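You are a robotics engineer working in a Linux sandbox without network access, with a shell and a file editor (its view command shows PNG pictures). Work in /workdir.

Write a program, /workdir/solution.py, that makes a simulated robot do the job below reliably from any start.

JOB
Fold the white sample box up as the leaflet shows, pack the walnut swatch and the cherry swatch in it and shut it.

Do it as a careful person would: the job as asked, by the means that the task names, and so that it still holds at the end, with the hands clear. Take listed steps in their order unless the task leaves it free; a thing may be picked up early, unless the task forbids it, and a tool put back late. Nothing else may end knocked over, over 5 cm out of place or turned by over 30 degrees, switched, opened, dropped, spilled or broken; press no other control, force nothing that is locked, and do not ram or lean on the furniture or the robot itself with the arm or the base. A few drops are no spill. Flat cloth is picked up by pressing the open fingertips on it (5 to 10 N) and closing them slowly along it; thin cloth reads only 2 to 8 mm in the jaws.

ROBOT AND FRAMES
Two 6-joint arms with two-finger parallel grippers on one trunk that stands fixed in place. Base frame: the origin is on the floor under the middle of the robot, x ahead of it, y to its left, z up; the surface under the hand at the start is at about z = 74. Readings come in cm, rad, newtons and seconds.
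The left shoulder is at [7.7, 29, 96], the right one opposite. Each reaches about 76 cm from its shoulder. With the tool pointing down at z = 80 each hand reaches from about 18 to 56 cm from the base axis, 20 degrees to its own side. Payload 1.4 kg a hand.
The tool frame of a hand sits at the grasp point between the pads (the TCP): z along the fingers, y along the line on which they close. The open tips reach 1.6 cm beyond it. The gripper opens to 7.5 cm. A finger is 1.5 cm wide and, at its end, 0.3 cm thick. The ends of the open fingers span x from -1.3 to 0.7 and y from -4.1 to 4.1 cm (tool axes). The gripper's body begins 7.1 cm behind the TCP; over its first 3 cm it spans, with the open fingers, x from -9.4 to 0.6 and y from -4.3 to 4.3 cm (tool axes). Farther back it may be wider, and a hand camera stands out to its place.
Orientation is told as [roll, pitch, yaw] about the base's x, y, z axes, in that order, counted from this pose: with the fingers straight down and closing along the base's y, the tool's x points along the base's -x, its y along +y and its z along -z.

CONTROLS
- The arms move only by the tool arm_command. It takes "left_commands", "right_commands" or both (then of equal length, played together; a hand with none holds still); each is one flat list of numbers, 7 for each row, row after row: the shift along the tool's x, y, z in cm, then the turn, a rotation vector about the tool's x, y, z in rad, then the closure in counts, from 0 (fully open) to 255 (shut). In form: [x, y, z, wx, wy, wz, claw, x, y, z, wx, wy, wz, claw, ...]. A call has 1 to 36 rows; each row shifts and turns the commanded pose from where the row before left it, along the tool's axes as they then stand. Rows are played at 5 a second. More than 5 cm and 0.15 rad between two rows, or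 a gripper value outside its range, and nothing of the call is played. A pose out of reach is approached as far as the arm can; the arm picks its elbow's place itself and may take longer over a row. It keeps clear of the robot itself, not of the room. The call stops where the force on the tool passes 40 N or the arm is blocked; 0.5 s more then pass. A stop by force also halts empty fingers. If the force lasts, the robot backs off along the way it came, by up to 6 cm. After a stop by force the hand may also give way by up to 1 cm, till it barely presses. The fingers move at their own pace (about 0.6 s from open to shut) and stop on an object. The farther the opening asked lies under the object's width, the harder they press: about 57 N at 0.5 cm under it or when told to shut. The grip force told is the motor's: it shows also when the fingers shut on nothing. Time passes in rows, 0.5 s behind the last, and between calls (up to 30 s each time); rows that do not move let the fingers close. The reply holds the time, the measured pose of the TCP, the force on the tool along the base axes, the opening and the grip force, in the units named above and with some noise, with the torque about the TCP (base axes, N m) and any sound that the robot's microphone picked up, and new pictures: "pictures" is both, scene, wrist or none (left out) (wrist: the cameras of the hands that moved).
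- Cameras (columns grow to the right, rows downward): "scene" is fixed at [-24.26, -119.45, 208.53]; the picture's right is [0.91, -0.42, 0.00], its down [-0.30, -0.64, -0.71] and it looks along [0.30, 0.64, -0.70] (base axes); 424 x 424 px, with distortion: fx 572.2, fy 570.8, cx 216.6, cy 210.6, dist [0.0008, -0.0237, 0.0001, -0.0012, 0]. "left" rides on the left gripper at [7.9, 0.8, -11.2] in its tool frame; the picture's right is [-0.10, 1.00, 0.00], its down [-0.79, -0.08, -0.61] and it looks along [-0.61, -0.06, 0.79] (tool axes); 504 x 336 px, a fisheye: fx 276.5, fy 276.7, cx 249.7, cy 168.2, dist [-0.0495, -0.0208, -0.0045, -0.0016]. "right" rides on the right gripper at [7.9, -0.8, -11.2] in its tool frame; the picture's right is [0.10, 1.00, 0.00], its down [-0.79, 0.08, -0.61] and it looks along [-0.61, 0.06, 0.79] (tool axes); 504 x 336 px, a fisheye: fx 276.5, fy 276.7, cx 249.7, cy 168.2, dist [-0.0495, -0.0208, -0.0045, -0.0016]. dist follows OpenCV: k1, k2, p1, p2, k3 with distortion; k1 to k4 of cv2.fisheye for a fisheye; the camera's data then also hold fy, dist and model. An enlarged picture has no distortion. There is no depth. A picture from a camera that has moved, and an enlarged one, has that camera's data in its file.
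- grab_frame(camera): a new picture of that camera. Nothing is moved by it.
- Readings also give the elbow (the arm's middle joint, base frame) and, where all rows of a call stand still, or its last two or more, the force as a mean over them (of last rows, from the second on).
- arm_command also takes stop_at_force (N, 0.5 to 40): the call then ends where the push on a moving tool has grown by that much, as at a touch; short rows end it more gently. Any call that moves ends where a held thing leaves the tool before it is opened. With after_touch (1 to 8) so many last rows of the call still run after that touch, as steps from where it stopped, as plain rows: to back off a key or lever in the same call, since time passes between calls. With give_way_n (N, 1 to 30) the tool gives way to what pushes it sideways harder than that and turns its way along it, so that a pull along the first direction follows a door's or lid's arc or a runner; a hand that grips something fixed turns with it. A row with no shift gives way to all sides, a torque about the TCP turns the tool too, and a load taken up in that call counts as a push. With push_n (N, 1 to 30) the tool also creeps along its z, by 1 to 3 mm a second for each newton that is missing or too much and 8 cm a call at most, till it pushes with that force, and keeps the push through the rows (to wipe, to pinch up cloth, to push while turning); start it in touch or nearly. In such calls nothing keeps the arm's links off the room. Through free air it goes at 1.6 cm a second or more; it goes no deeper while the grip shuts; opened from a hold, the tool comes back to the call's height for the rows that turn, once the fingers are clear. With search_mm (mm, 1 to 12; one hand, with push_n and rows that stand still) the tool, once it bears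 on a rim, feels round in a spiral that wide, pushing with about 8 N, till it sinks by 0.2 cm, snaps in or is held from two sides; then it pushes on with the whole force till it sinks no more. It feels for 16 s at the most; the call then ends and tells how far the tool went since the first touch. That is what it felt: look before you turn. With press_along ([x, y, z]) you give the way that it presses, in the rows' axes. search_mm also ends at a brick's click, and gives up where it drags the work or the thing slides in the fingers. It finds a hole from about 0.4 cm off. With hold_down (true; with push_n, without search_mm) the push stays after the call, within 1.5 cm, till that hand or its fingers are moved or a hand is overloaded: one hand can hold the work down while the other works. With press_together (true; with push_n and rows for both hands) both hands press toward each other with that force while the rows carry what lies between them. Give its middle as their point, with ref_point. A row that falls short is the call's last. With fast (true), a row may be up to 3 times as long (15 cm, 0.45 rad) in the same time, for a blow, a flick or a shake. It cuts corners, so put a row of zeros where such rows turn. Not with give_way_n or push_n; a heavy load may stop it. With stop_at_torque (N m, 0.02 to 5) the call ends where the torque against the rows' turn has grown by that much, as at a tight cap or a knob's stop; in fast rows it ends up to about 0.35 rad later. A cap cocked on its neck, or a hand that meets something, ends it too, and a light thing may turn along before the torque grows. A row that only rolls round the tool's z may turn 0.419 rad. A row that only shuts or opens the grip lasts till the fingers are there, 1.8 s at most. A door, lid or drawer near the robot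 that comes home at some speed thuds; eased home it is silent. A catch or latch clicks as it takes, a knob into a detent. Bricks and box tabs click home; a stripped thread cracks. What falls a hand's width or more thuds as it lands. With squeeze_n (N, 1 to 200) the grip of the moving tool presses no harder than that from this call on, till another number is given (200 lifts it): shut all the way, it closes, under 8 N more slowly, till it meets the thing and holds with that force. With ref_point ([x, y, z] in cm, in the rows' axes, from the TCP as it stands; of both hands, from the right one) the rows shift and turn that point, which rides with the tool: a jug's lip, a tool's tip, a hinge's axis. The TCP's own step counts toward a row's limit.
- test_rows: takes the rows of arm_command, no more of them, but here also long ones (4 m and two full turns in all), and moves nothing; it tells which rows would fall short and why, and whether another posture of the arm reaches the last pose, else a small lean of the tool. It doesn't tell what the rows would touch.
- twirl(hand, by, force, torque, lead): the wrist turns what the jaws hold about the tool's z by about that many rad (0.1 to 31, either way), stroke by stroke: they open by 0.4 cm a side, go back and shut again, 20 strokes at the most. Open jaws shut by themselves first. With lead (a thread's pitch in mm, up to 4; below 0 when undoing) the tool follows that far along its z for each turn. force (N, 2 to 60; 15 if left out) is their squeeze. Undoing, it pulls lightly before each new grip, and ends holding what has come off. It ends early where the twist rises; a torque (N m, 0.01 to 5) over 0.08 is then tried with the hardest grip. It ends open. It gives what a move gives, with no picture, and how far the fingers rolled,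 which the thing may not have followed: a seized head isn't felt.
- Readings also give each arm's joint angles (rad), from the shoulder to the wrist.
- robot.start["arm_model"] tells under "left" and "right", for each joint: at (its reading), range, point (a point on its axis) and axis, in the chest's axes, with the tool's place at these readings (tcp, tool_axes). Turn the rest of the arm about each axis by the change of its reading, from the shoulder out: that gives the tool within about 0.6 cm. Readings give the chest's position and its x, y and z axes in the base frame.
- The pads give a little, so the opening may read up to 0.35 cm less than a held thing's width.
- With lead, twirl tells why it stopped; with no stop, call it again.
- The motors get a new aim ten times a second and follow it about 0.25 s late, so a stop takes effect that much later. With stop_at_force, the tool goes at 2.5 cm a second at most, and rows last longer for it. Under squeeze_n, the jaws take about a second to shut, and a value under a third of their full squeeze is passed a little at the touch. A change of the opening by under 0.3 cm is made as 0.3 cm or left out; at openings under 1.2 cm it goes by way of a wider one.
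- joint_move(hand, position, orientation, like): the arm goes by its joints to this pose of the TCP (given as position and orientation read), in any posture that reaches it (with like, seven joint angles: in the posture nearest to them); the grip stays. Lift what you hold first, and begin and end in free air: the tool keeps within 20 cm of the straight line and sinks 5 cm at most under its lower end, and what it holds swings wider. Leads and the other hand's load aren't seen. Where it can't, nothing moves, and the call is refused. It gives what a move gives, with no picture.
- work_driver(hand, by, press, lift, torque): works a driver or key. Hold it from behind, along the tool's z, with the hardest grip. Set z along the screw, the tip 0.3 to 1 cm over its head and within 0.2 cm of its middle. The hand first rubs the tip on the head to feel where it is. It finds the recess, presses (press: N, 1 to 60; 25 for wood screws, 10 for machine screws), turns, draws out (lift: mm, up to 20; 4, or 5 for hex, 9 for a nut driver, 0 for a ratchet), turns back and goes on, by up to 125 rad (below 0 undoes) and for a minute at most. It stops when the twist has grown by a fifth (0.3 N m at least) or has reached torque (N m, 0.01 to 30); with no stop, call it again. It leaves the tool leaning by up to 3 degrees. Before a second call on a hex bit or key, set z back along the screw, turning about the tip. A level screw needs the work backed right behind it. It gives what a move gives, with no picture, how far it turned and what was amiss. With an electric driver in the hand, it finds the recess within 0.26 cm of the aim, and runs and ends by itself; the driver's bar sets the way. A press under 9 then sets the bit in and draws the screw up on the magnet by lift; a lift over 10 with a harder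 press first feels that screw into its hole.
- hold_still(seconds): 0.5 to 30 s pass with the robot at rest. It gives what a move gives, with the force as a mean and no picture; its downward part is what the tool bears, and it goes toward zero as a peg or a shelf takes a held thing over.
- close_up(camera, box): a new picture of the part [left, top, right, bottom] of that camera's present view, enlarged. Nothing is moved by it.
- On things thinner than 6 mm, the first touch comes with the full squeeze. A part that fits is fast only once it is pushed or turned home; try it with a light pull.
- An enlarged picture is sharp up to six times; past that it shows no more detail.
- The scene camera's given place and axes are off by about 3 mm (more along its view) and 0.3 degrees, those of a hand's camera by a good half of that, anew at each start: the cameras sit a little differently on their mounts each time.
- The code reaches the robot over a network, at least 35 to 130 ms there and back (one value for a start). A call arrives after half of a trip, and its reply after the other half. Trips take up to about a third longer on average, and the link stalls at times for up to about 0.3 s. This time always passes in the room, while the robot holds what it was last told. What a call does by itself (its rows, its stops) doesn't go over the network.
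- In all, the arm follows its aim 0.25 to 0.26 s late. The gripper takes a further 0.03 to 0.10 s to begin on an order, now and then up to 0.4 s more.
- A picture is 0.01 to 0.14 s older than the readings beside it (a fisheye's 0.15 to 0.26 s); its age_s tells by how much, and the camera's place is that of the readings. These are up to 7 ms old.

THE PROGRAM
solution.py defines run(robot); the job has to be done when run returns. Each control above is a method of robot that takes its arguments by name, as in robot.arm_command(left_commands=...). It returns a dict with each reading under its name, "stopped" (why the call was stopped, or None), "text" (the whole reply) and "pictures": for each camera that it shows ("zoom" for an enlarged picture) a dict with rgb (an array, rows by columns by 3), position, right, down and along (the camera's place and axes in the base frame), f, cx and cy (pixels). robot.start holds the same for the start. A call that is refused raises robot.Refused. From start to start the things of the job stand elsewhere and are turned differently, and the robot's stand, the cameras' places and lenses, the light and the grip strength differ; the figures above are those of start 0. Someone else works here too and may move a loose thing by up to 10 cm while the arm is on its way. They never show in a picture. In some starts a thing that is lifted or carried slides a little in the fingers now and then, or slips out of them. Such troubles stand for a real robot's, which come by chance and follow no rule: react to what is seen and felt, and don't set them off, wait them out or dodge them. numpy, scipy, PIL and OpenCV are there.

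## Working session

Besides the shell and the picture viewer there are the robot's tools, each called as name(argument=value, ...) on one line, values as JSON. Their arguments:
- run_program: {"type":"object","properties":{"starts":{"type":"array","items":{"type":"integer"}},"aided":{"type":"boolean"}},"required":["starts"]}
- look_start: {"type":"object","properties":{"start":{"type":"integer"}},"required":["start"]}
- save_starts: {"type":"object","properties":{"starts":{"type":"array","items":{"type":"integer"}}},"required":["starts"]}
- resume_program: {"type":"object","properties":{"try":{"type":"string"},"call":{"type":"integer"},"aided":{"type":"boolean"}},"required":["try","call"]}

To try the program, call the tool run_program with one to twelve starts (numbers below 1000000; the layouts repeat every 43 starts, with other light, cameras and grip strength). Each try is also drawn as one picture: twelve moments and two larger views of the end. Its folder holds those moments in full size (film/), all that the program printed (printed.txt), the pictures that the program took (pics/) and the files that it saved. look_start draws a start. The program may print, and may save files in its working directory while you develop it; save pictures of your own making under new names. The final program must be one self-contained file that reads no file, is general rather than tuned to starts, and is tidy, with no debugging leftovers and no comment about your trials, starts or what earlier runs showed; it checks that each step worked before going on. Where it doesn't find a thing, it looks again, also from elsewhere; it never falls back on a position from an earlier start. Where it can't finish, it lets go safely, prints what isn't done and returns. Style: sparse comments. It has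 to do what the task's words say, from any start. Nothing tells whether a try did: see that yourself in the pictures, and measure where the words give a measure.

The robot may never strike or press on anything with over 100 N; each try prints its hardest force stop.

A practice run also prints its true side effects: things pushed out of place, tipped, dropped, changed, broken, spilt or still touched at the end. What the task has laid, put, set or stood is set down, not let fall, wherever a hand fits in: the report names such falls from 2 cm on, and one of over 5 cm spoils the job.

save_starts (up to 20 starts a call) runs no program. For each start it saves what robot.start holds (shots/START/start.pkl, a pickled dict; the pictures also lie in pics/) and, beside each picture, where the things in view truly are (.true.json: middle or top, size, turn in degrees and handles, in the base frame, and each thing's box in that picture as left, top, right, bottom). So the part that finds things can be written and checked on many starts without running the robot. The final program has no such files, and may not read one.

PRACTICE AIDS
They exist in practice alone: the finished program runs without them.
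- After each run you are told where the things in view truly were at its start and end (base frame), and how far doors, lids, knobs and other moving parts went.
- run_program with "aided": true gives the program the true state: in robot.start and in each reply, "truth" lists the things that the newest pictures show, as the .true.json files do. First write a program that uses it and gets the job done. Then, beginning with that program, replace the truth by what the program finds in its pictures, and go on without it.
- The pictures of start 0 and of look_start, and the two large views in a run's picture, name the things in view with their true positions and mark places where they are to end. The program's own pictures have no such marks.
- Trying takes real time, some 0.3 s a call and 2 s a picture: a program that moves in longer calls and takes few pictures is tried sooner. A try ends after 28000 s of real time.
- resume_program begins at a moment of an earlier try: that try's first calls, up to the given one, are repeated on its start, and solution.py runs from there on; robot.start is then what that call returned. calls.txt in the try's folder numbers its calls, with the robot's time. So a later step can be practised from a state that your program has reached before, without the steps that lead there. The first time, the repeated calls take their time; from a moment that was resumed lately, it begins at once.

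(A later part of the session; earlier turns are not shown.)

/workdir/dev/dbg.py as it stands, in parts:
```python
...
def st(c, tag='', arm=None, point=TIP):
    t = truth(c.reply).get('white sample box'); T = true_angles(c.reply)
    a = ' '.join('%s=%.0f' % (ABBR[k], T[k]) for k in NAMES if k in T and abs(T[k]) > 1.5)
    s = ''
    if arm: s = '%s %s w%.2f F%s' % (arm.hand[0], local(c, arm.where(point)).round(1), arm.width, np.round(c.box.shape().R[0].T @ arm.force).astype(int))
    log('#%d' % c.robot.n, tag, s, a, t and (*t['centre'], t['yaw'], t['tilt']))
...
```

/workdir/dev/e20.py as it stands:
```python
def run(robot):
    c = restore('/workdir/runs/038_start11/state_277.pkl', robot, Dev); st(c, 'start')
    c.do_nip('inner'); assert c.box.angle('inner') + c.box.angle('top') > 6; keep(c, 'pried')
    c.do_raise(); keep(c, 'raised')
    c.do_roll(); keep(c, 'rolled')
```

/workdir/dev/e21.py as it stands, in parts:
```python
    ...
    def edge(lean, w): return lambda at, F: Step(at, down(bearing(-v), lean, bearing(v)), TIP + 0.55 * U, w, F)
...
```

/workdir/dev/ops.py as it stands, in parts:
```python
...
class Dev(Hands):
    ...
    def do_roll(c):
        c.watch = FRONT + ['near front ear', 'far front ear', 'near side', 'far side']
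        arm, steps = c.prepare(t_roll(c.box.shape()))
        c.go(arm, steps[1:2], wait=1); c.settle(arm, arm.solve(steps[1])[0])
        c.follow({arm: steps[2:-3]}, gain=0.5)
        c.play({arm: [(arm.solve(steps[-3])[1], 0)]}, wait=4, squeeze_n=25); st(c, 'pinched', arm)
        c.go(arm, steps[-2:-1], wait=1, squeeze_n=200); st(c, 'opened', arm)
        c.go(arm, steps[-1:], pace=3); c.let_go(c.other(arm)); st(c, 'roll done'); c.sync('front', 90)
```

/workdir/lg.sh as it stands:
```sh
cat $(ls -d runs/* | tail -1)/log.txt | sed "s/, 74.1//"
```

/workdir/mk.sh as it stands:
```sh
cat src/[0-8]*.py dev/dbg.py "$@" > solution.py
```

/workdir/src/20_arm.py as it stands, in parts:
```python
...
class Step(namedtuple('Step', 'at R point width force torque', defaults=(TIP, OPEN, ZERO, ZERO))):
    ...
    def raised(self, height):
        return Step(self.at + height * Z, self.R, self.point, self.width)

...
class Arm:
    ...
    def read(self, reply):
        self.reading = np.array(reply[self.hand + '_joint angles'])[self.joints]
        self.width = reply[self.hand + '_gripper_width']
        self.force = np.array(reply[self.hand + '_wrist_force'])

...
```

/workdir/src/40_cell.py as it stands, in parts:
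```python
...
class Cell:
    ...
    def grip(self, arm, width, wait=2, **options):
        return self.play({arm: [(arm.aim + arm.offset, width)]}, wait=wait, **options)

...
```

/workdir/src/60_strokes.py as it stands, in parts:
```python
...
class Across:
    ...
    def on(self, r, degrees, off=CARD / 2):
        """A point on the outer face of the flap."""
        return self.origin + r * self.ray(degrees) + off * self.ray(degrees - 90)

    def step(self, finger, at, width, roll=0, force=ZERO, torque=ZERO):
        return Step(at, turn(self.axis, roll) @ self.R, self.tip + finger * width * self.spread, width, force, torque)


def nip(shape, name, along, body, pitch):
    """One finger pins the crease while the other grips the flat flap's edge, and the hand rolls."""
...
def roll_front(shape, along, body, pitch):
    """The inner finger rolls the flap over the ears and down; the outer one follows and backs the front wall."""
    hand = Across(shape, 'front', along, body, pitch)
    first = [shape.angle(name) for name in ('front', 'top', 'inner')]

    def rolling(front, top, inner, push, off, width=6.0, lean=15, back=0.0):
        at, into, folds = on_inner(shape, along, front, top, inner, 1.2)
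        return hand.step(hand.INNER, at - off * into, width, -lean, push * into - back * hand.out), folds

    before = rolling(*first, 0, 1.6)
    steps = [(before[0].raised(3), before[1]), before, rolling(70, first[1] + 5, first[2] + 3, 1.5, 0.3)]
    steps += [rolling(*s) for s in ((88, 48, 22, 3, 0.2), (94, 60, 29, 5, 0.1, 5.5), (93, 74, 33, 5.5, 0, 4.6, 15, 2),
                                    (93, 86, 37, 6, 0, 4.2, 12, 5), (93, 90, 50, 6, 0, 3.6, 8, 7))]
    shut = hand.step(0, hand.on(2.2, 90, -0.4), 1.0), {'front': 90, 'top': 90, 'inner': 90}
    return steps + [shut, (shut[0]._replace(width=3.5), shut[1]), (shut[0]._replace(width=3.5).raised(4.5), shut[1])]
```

```bash
cd /workdir && sh lg.sh | cut -c1-200
```

```text
#277 start  FS=84 FFE=90 FBE=91 NS=90 NFE=91 NBE=89 (39.2, 6.2, -1.0, 0)
  plan right (-2.4, -1, 14) merit 0.06 None look 0.83 [39.01  5.68] -1.9
#283 shut r [ -3.2 -13.3   0. ] w4.46 F[ 0  0 22] FS=84 FFE=90 FBE=91 NS=90 NFE=91 NBE=89 (39.2, 6.0, 74.2, -1.0, 0)
#284 up r [ -3.  -13.2   0.4] w4.13 F[-1 -3 21] top=6 inner=34 FS=84 FFE=90 FBE=91 NS=90 NFE=91 NBE=89 (39.2, 6.0, 74.2, -1.0, 0)
#285 nip done  inner=12 FS=84 FFE=90 FBE=91 NS=90 NFE=91 NBE=89 (39.2, 6.0, 74.2, -1.0, 0)
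KEEP pried call 285
  plan right (0, -1, 0) merit 0.77 (array([0., 6., 0.]), 41, 14) look 0.72 [38.83  5.57] -1.8
    r at [ -0.5 -16.9   2.1] lag [0.5 0.1 0.4] F [1. 3. 2.] ff [-0.  3.  1.] w4.5 front=5 top=5 inner=20 NFE=91 FFE=90 NS=90 FS=84 (39.2, 6.0, -1.0)
    r at [ -0.4 -15.9   3.9] lag [ 0.4 -0.1  0.3] F [1. 2. 2.] ff [-0.  3.  1.] w4.5 front=12 top=9 inner=26 NFE=91 FFE=90 NS=90 FS=84 (39.2, 6.0, -1.0)
    r at [ -0.4 -14.7   5.6] lag [0.4 0.  0.3] F [1. 2. 3.] ff [0. 2. 1.] w4.5 front=24 top=10 inner=27 NFE=91 FFE=90 NS=90 FS=84 (39.2, 6.0, -1.0)
    r at [ -0.2 -12.6   7.3] lag [ 0.2  0.2 -0. ] F [1. 3. 1.] ff [0. 2. 0.] w4.5 front=42 top=10 inner=26 NFE=91 FFE=90 NS=90 FS=84 (39.2, 6.0, -1.0)
    r at [-0.2 -9.2  9. ] lag [ 0.2 -0.3 -0.6] F [1. 2. 1.] ff [ 0.  2. -0.] w4.5 front=69 top=8 inner=23 NFE=91 FFE=90 NS=90 FS=84 (39.2, 6.0, -1.0)
    r at [ 0.2 -6.4  9. ] lag [-0.2 -0.3 -0.6] F [ 1.  2. -1.] ff [ 0.  2. -1.] w4.5 front=87 top=8 inner=22 NFE=91 FFE=90 NS=90 FS=84 (39.2, 6.0, -1.0)
    r at [ 0.3 -4.6  7.7] lag [-0.3 -0.3 -0.6] F [ 1.  3. -6.] ff [ 0.  3. -5.] w4.5 front=91 top=21 inner=34 NFE=91 FFE=91 NS=90 FS=84 (39.2, 6.0, -1.0)
    r at [ 0.3 -3.8  6.3] lag [-0.3 -0.4 -0.7] F [ 1.  1. -8.] ff [ 0.  0. -5.] w4.5 front=90 top=42 inner=39 NFE=91 FFE=93 NS=90 FS=84 (39.2, 6.0, -1.0)
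    r at [ 0.4 -4.2  4.4] lag [-0.4  0.  -0.2] F [ 0. -1. -7.] ff [-0. -2. -5.] w4.5 front=85 top=74 inner=40 NFE=91 FFE=89 NS=90 FS=87 (39.2, 6.0, -1.0)
#304 raise done  front=47 top=35 inner=18 FS=84 FFE=89 FBE=91 NS=90 NFE=91 NBE=89 (39.2, 6.0, -1.0, 0)
KEEP raised call 304
  plan right (0, -1, 0) merit 1.50 (array([-0.,  5.,  0.]), -41, -24) look 0.76 [38.95  5.63] -1.7
    r at [-0.1 -7.7  7.9] lag [ 0.1 -0.  -0.1] F [ 0.  1. -1.] ff [-0.  1. -1.] w6.0 front=69 top=40 inner=18 NFE=91 FFE=89 NS=90 FS=84 (39.2, 6.0, -1.0)
    r at [-0.1 -5.3  6.7] lag [0.1 0.2 0.1] F [-0.  1. -2.] ff [-0.  1. -3.] w6.0 front=82 top=51 inner=23 NFE=91 FFE=89 NS=90 FS=84 (39.2, 6.0, -1.0)
    r at [-0.2 -4.5  5. ] lag [0.2 0.4 0.3] F [-0. -0. -3.] ff [-0. -0. -5.] w5.4 front=85 top=68 inner=32 NFE=91 FFE=91 NS=90 FS=85 (39.2, 6.0, -1.0)
    r at [-0.1 -4.2  4. ] lag [ 0.1 -0.   0. ] F [ 0.  0. -4.] ff [ 0.  0. -5.] w4.6 front=90 top=75 inner=34 NFE=91 FFE=94 NS=90 FS=88 (39.2, 6.0, -1.0)
    r at [-0.2 -3.9  3.4] lag [ 0.2 -0.7 -0.3] F [ 0.  0. -4.] ff [-0.  1. -5.] w4.3 front=91 top=82 inner=34 NFE=91 FFE=94 NS=90 FS=88 (39.2, 6.0, -1.0)
    r at [-0.1 -4.5  3. ] lag [ 0.1 -0.7 -0.6] F [ 1.  1. -4.] ff [-0.  2. -4.] w3.6 front=90 top=92 inner=35 NFE=91 FFE=92 NS=90 FS=89 (39.2, 6.0, -1.0)
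#315 pinched r [ 0.1 -7.3  2.7] w1.78 F[3 2 0] front=90 top=97 inner=61 FS=90 FFE=90 FBE=91 NS=90 NFE=90 NBE=89 (39.2, 6.0, -1.0, 0)
#316 opened r [-0.1 -7.1  2.6] w3.49 F[0 1 2] front=88 top=94 inner=47 FS=90 FFE=90 FBE=91 NS=90 NFE=90 NBE=89 (39.2, 6.0, -1.0, 0)
#318 roll done  front=67 top=66 inner=34 FS=84 FFE=88 FBE=91 NS=90 NFE=90 NBE=89 (39.2, 6.0, -1.0, 0)
KEEP rolled call 318
```

```bash
cd /workdir
python3 - <<'E'
s=open('dev/ops.py').read()
s=s.replace("""wait=4, squeeze_n=25); st(c, 'pinched', arm)
""","""wait=4, squeeze_n=25); st(c, 'pinched', arm)
        for S in (25, 35, 50):
            c.grip(arm, 0, wait=5, squeeze_n=S); st(c, 'pinched %d' % S, arm)
""")
open('dev/ops.py','w').write(s)
E
sh mk.sh dev/tasks.py dev/ops.py dev/e20.py
```

```text
(no output)
```

resume_program(try="038_start11", call=277, aided=true)

```text
start 11: the program ran to its end; ended at 493 s after 50 calls; force stops 0; side effects: sample box inner is still touched; picture: runs/045_start11/film.png
truly, at the start (base frame, cm): white sample box middle [41.9, 12.7, 74.1], turned -3.0 degrees; walnut swatch middle [37.3, -25.7, 74.8], turned -38.0 degrees; white sample box inside top [41.9, 12.9, 74.3], turned -3.0 degrees; cherry swatch middle [58.8, -20.7, 74.8], turned 63.0 degrees; white sample box left side middle [29.9, 13.2, 74.1], turned to 0.0 degrees (shut 90.0, open 0.0); white sample box left front ear middle [29.5, 2.5, 74.1], turned to -0.0 degrees (shut 90.0, open 0.0); white sample box left back ear middle [30.4, 23.7, 74.1], turned to 0.0 degrees (shut 90.0, open 0.0); white sample box front wall middle [41.5, 2.2, 74.1], turned to -0.0 degrees (shut 90.0, open 0.0); white sample box back wall middle [42.4, 23.2, 74.1], turned to -0.0 degrees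 (shut 90.0, open 0.0); white sample box wall top middle [41.3, -0.5, 74.1], turned to -0.0 degrees (shut 90.0, open 0.0); white sample box inner wall middle [41.2, -3.2, 74.1], turned to 0.0 degrees (shut 90.0, open 0.0); white sample box left lid wing middle [31.9, 34.0, 74.1], turned to 0.0 degrees (shut 90.0, open 0.0); white sample box right side middle [53.9, 12.1, 74.1], turned to 0.0 degrees (shut 90.0, open 0.0); white sample box lid middle [42.8, 33.2, 74.1], turned to 0.0 degrees (shut 90.0, open 0.0); white sample box right front ear middle [53.4, 1.4, 74.1], turned to -0.0 degrees (shut 90.0, open 0.0); white sample box right back ear middle [54.4, 22.6, 74.1], turned to 0.0 degrees (shut 90.0, open 0.0)
truly, at the end (base frame, cm): white sample box middle [39.2, 6.0, 74.1], turned -1.0 degrees; walnut swatch middle [37.3, -25.7, 74.8], turned -38.0 degrees; white sample box inside top [39.2, 6.2, 74.3], turned -1.0 degrees; cherry swatch middle [58.8, -20.7, 74.8], turned 63.0 degrees; white sample box inner wall middle [39.0, -1.6, 79.4], turned to 40.6 degrees (shut 90.0, open 0.0); white sample box wall top middle [38.9, -4.1, 78.6], turned to 63.9 degrees (shut 90.0, open 0.0); white sample box front wall middle [39.0, -3.2, 76.3], turned to 62.6 degrees (shut 90.0, open 0.0); white sample box back wall middle [39.5, 16.6, 74.2], turned to 0.3 degrees (shut 90.0, open 0.0); white sample box left back ear middle [32.4, 14.1, 76.5], turned to 88.9 degrees (shut 90.0, open 0.0); white sample box right back ear middle [46.6, 13.6, 76.7], turned to 91.0 degrees (shut 90.0, open 0.0); white sample box left front ear middle [32.3, -1.6, 76.5], turned to 89.5 degrees (shut 90.0, open 0.0); white sample box right front ear middle [46.0, -2.1, 76.8], turned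 to 88.1 degrees (shut 90.0, open 0.0); white sample box left side middle [29.5, 6.3, 76.5], turned to 89.8 degrees (shut 90.0, open 0.0); white sample box right side middle [49.1, 5.8, 76.5], turned to 84.2 degrees (shut 90.0, open 0.0); white sample box lid middle [39.7, 26.6, 74.2], turned to -0.4 degrees (shut 90.0, open 0.0); white sample box left lid wing middle [28.7, 27.1, 74.2], turned to 0.2 degrees (shut 90.0, open 0.0)
truly, parts that move: white sample box left side turns from 90 (shut) to 0 (open) degrees: 0 at the start, 0 to 90.2 on the way, 89.8 at the end; white sample box left front ear turns from 90 (shut) to 0 (open) degrees: -0 at the start, -0 to 91.8 on the way, 89.5 at the end; white sample box left back ear turns from 90 (shut) to 0 (open) degrees: 0 at the start, 0 to 89 on the way, 88.9 at the end; white sample box front wall turns from 90 (shut) to 0 (open) degrees: -0 at the start, -0.4 to 90.6 on the way, 62.6 at the end; white sample box back wall turns from 90 (shut) to 0 (open) degrees: -0 at the start, -0 to 0.4 on the way, 0.3 at the end; white sample box wall top turns from 90 (shut) to 0 (open) degrees: -0 at the start, -0.7 to 96.5 on the way, 63.9 at the end; white sample box inner wall turns from 90 (shut) to 0 (open) degrees: 0 at the start, 0 to 67.3 on the way, 40.6 at the end; white sample box left lid wing turns from 90 (shut) to 0 (open) degrees: 0 at the start, 0 to 0.2 on the way, 0.2 at the end
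```

```bash
cd /workdir && sh lg.sh | cut -c1-200 | tail -16
```

```text
#307 raise done  front=47 top=40 inner=17 FS=84 FFE=89 FBE=91 NS=90 NFE=91 NBE=89 (39.2, 6.0, -1.0, 0)
KEEP raised call 307
  plan right (0, -1, 0) merit 1.50 (array([-0.,  5.,  0.]), -41, -24) look 0.75 [38.91  5.62] -1.8
    r at [ 0.  -7.5  8.1] lag [-0.  -0.1 -0.4] F [-0.  1. -1.] ff [ 0.  1. -1.] w6.0 front=64 top=49 inner=19 NFE=91 FFE=89 NS=90 FS=84 (39.2, 6.0, -1.0)
    r at [-0.  -5.1  6.7] lag [0.  0.  0.1] F [-0.  1. -2.] ff [-0.  1. -3.] w6.0 front=75 top=61 inner=23 NFE=91 FFE=89 NS=90 FS=84 (39.2, 6.0, -1.0)
    r at [-0.  -4.6  4.9] lag [0.  0.6 0.3] F [-0.  0. -5.] ff [ 0. -0. -5.] w5.4 front=76 top=78 inner=30 NFE=91 FFE=90 NS=90 FS=88 (39.2, 6.0, -1.0)
    r at [-0.  -4.1  4. ] lag [ 0.  -0.1  0.1] F [-0.  0. -4.] ff [ 0.  0. -5.] w4.6 front=82 top=83 inner=32 NFE=92 FFE=92 NS=90 FS=90 (39.2, 6.0, -1.0)
    r at [ 0.  -4.3  3.8] lag [-0.  -0.3 -0.7] F [-0.  2. -6.] ff [-0.  1. -5.] w4.3 front=82 top=82 inner=37 NFE=91 FFE=91 NS=90 FS=90 (39.2, 6.0, -1.0)
    r at [-0.1 -4.5  3. ] lag [ 0.1 -0.7 -0.6] F [ 0.  1. -5.] ff [ 0.  2. -4.] w3.6 front=90 top=90 inner=36 NFE=90 FFE=92 NS=90 FS=89 (39.2, 6.0, -1.0)
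#321 pinched r [ 0.  -7.4  2.7] w1.74 F[-4 -3  0] front=89 top=96 inner=62 FS=90 FFE=90 FBE=91 NS=90 NFE=90 NBE=89 (39.2, 6.0, -1.0, 0)
#322 pinched 25 r [-0.1 -7.3  2.7] w1.74 F[-2 -3  0] front=89 top=96 inner=62 FS=90 FFE=90 FBE=91 NS=90 NFE=90 NBE=89 (39.2, 6.0, -1.0, 0)
#323 pinched 35 r [-0.  -7.3  2.7] w1.71 F[-2 -3  1] front=89 top=95 inner=64 FS=90 FFE=90 FBE=91 NS=90 NFE=90 NBE=89 (39.2, 6.0, -1.0, 0)
#324 pinched 50 r [ 0.  -7.2  2.7] w1.66 F[ 0 -2  2] front=89 top=92 inner=67 FS=90 FFE=90 FBE=91 NS=90 NFE=90 NBE=89 (39.2, 6.0, -1.0, 0)
#325 opened r [ 0.1 -7.1  3. ] w3.47 F[-1  0  2] front=87 top=85 inner=52 FS=89 FFE=89 FBE=91 NS=90 NFE=90 NBE=89 (39.2, 6.0, -1.0, 0)
#327 roll done  front=63 top=64 inner=41 FS=84 FFE=88 FBE=91 NS=90 NFE=90 NBE=89 (39.2, 6.0, -1.0, 0)
KEEP rolled call 327
```

```bash
cd /workdir
python3 - <<'E'
s=open('src/60_strokes.py').read()
a=s.index("    shut = hand.step(0, hand.on(2.2")
s=s[:a]+'''    folds = {'front': 90, 'top': 90, 'inner': 70}
    low = [hand.step(hand.OUTER, hand.on(r, 90), width, -lean, -press * Z - 2 * hand.out)
           for r, width, lean, press in ((1.4, 3.7, 3, 9), (0.2, 3.7, 0, 12), (0.3, 3.7, 0, 0))]
    shut = hand.step(0, hand.on(0.4, 90, -0.4), 1.0)
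    return steps + [(step, folds) for step in (*low, shut, shut._replace(width=3.5), shut._replace(width=3.5).raised(6))]


'''
open('src/60_strokes.py','w').write(s)
s=open('dev/ops.py').read()
s=s.replace("""        for S in (25, 35, 50):
            c.grip(arm, 0, wait=5, squeeze_n=S); st(c, 'pinched %d' % S, arm)
""","""        for S in (35, 50, 200):
            if arm.width > 1.15: c.grip(arm, 0, wait=5, squeeze_n=S); st(c, 'pinched %d' % S, arm)
""")
open('dev/ops.py','w').write(s)
E
sh mk.sh dev/tasks.py dev/ops.py dev/e20.py; python3 - 038_start11/state_277.pkl < dev/dry.py; grep plan /tmp/dry/log.txt
```

```text
33
lines;
  plan right (-2.4, -1, 14) merit 0.06 None look 0.00 [39.01  5.64] -1.5
  plan right (0, -1, 0) merit 0.77 (array([-0.,  5.,  0.]), 42, 14) look 0.00 [39.01  5.64] -1.5
  plan right (0, -1, 14) merit 1.18 (array([-0.,  5.,  0.]), -41, -24) look 0.00 [39.01  5.64] -1.5
```

resume_program(try="038_start11", call=277, aided=true)

```text
start 11: the program ran to its end; ended at 490 s after 48 calls; force stops 0; side effects: none; picture: runs/046_start11/film.png
truly, at the start (base frame, cm): white sample box middle [41.9, 12.7, 74.1], turned -3.0 degrees; walnut swatch middle [37.3, -25.7, 74.8], turned -38.0 degrees; white sample box inside top [41.9, 12.9, 74.3], turned -3.0 degrees; cherry swatch middle [58.8, -20.7, 74.8], turned 63.0 degrees; white sample box left side middle [29.9, 13.2, 74.1], turned to 0.0 degrees (shut 90.0, open 0.0); white sample box left front ear middle [29.5, 2.5, 74.1], turned to -0.0 degrees (shut 90.0, open 0.0); white sample box left back ear middle [30.4, 23.7, 74.1], turned to 0.0 degrees (shut 90.0, open 0.0); white sample box front wall middle [41.5, 2.2, 74.1], turned to -0.0 degrees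 (shut 90.0, open 0.0); white sample box back wall middle [42.4, 23.2, 74.1], turned to -0.0 degrees (shut 90.0, open 0.0); white sample box wall top middle [41.3, -0.5, 74.1], turned to -0.0 degrees (shut 90.0, open 0.0); white sample box inner wall middle [41.2, -3.2, 74.1], turned to 0.0 degrees (shut 90.0, open 0.0); white sample box left lid wing middle [31.9, 34.0, 74.1], turned to 0.0 degrees (shut 90.0, open 0.0); white sample box right side middle [53.9, 12.1, 74.1], turned to 0.0 degrees (shut 90.0, open 0.0); white sample box lid middle [42.8, 33.2, 74.1], turned to 0.0 degrees (shut 90.0, open 0.0); white sample box right front ear middle [53.4, 1.4, 74.1], turned to -0.0 degrees (shut 90.0, open 0.0); white sample box right back ear middle [54.4, 22.6, 74.1], turned to 0.0 degrees (shut 90.0, open 0.0)
truly, at the end (base frame, cm): white sample box middle [39.1, 5.9, 74.1], turned -1.0 degrees; walnut swatch middle [37.3, -25.7, 74.8], turned -38.0 degrees; white sample box inside top [39.1, 6.1, 74.3], turned -1.0 degrees; cherry swatch middle [58.8, -20.7, 74.8], turned 63.0 degrees; white sample box wall top middle [38.9, -1.9, 79.0], turned to 69.7 degrees (shut 90.0, open 0.0); white sample box inner wall middle [39.0, -1.5, 76.8], turned to 108.6 degrees (shut 90.0, open 0.0); white sample box front wall middle [38.9, -2.2, 76.5], turned to 89.8 degrees (shut 90.0, open 0.0); white sample box back wall middle [39.4, 16.4, 74.2], turned to 0.1 degrees (shut 90.0, open 0.0); white sample box left back ear middle [32.3, 14.0, 76.5], turned to 88.9 degrees (shut 90.0, open 0.0); white sample box right back ear middle [46.4, 13.5, 76.6], turned to 91.0 degrees (shut 90.0, open 0.0); white sample box right front ear middle [45.7, -2.1, 76.6], turned to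 89.6 degrees (shut 90.0, open 0.0); white sample box left front ear middle [32.2, -1.8, 76.5], turned to 89.6 degrees (shut 90.0, open 0.0); white sample box left side middle [29.5, 6.2, 76.5], turned to 89.8 degrees (shut 90.0, open 0.0); white sample box right side middle [48.9, 5.7, 76.5], turned to 88.3 degrees (shut 90.0, open 0.0); white sample box lid middle [39.6, 26.4, 74.2], turned to -0.1 degrees (shut 90.0, open 0.0); white sample box left lid wing middle [28.6, 27.0, 74.2], turned to 0.2 degrees (shut 90.0, open 0.0)
truly, parts that move: white sample box left side turns from 90 (shut) to 0 (open) degrees: 0 at the start, 0 to 90 on the way, 89.8 at the end; white sample box left front ear turns from 90 (shut) to 0 (open) degrees: -0 at the start, -0 to 91.1 on the way, 89.6 at the end; white sample box left back ear turns from 90 (shut) to 0 (open) degrees: 0 at the start, 0 to 89 on the way, 88.9 at the end; white sample box front wall turns from 90 (shut) to 0 (open) degrees: -0 at the start, -0.5 to 90.6 on the way, 89.8 at the end; white sample box back wall turns from 90 (shut) to 0 (open) degrees: -0 at the start, -0 to 0.3 on the way, 0.1 at the end; white sample box wall top turns from 90 (shut) to 0 (open) degrees: -0 at the start, -0.7 to 96.9 on the way, 69.7 at the end; white sample box inner wall turns from 90 (shut) to 0 (open) degrees: 0 at the start, 0 to 109.7 on the way, 108.6 at the end; white sample box left lid wing turns from 90 (shut) to 0 (open) degrees: 0 at the start, 0 to 0.2 on the way, 0.2 at the end
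```

```bash
cd /workdir && sh lg.sh | cut -c1-200 | tail -19
```

```text
    r at [ 0.3 -3.9  6. ] lag [-0.3 -0.3 -0.4] F [ 0.  0. -7.] ff [-0.  0. -5.] w4.4 front=90 top=43 inner=39 NFE=91 FFE=93 NS=90 FS=84 (39.2, 6.0, -1.0)
    r at [ 0.5 -4.3  4. ] lag [-0.5  0.1  0.2] F [-0. -2. -5.] ff [-0. -2. -5.] w4.4 front=86 top=78 inner=41 NFE=91 FFE=89 NS=90 FS=88 (39.2, 6.0, -1.0)
#305 raise done  front=47 top=38 inner=18 FS=84 FFE=89 FBE=91 NS=90 NFE=91 NBE=89 (39.2, 6.0, -1.0, 0)
KEEP raised call 305
  plan right (0, -1, 14) merit 1.18 (array([-0.,  5.,  0.]), -41, -24) look 0.63 [39.01  5.6 ] -1.9
    r at [ 0.1 -7.4  8. ] lag [-0.1 -0.2 -0.3] F [-0.  1. -1.] ff [ 0.  1. -1.] w6.0 front=66 top=44 inner=19 NFE=91 FFE=89 NS=90 FS=84 (39.2, 6.0, -1.0)
    r at [ 0.  -5.2  6.6] lag [-0.   0.1  0.2] F [-1.  0. -1.] ff [ 0.  1. -3.] w6.0 front=77 top=58 inner=24 NFE=91 FFE=89 NS=90 FS=84 (39.2, 6.0, -1.0)
    r at [ 0.  -4.6  5. ] lag [-0.   0.5  0.2] F [-1.  0. -4.] ff [-0. -0. -5.] w5.4 front=79 top=73 inner=32 NFE=91 FFE=91 NS=90 FS=87 (39.2, 6.0, -1.0)
    r at [-0.  -4.2  3.9] lag [ 0.  -0.   0.2] F [-1.  0. -4.] ff [-0.  0. -5.] w4.6 front=85 top=82 inner=34 NFE=91 FFE=91 NS=90 FS=89 (39.2, 6.0, -1.0)
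    r at [-0.1 -3.9  3.4] lag [ 0.1 -0.7 -0.3] F [-0.  0. -4.] ff [-0.  1. -5.] w4.2 front=90 top=83 inner=34 NFE=90 FFE=93 NS=90 FS=88 (39.2, 6.0, -1.0)
    r at [-0.1 -4.5  2.9] lag [ 0.1 -0.7 -0.5] F [ 0.  1. -4.] ff [ 0.  2. -4.] w3.4 front=88 top=94 inner=36 NFE=90 FFE=90 NS=90 FS=90 (39.2, 6.0, -1.0)
    r at [-0.3 -8.4  0.9] lag [0.3 0.1 0.6] F [-0.  1. -6.] ff [ 0.  2. -9.] w2.9 front=88 top=97 inner=56 NFE=90 FFE=90 NS=90 FS=90 (39.2, 6.0, -1.0)
    r at [-0.4 -8.   0.2] lag [ 0.4 -0.4  0.1] F [  1.   0. -10.] ff [  0.   2. -12.] w3.7 front=88 top=95 inner=46 NFE=90 FFE=90 NS=90 FS=90 (39.2, 6.0, -1.0)
    r at [-0.4 -8.   0.3] lag [ 0.4 -0.3  0.2] F [1. 0. 2.] ff [0. 2. 0.] w3.8 front=88 top=95 inner=46 NFE=90 FFE=90 NS=90 FS=90 (39.2, 6.0, -1.0)
#321 pinched r [ 0.4 -6.9  0.5] w2.38 F[0 0 0] front=89 top=92 inner=68 FS=90 FFE=90 FBE=91 NS=90 NFE=90 NBE=89 (39.2, 6.0, -1.0, 0)
#322 pinched 35 r [ 0.2 -7.6  0.5] w0.86 F[0 2 0] front=90 top=70 inner=110 FS=88 FFE=90 FBE=91 NS=90 NFE=90 NBE=89 (39.2, 6.0, -1.0, 0)
#323 opened r [ 0.2 -7.6  0.5] w3.46 F[0 0 0] front=90 top=70 inner=109 FS=88 FFE=90 FBE=91 NS=90 NFE=90 NBE=89 (39.2, 6.0, -1.0, 0)
#325 roll done  front=90 top=70 inner=109 FS=88 FFE=90 FBE=91 NS=90 NFE=90 NBE=89 (39.1, 5.9, -1.0, 0)
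KEEP rolled call 325
```

```bash
cd /workdir && ls && wc -l src/*.py dev/*.py
```

```text
dev
lg.sh
mk.sh
mont.py
old
pics
runs
shots
solution.py
src
start0
view
    64 src/00_head.py
   143 src/10_blank.py
   155 src/20_arm.py
   143 src/30_see.py
   168 src/40_cell.py
    89 src/50_plan.py
   166 src/60_strokes.py
   134 src/70_hands.py
    41 dev/base0.py
    33 dev/body.py
    89 dev/bot.py
   104 dev/box.py
    22 dev/cam.py
    72 dev/dbg.py
    38 dev/dry.py
    21 dev/e1.py
     4 dev/e10.py
    54 dev/e11.py
     6 dev/e12.py
    17 dev/e13.py
    21 dev/e14.py
     9 dev/e15.py
    11 dev/e16.py
     4 dev/e17.py
     4 dev/e18.py
     4 dev/e19.py
    21 dev/e2.py
     5 dev/e20.py
    26 dev/e21.py
    26 dev/e22.py
    26 dev/e3.py
    15 dev/e4.py
    28 dev/e5.py
    21 dev/e6.py
    37 dev/e7.py
    36 dev/e8.py
    27 dev/e9.py
     6 dev/env.py
    91 dev/fit.py
    42 dev/kin.py
    24 dev/maps.py
    69 dev/ops.py
    16 dev/tasks.py
    10 dev/x0.py
    45 dev/x1.py
   155 dev/x2.py
  2342 total
```

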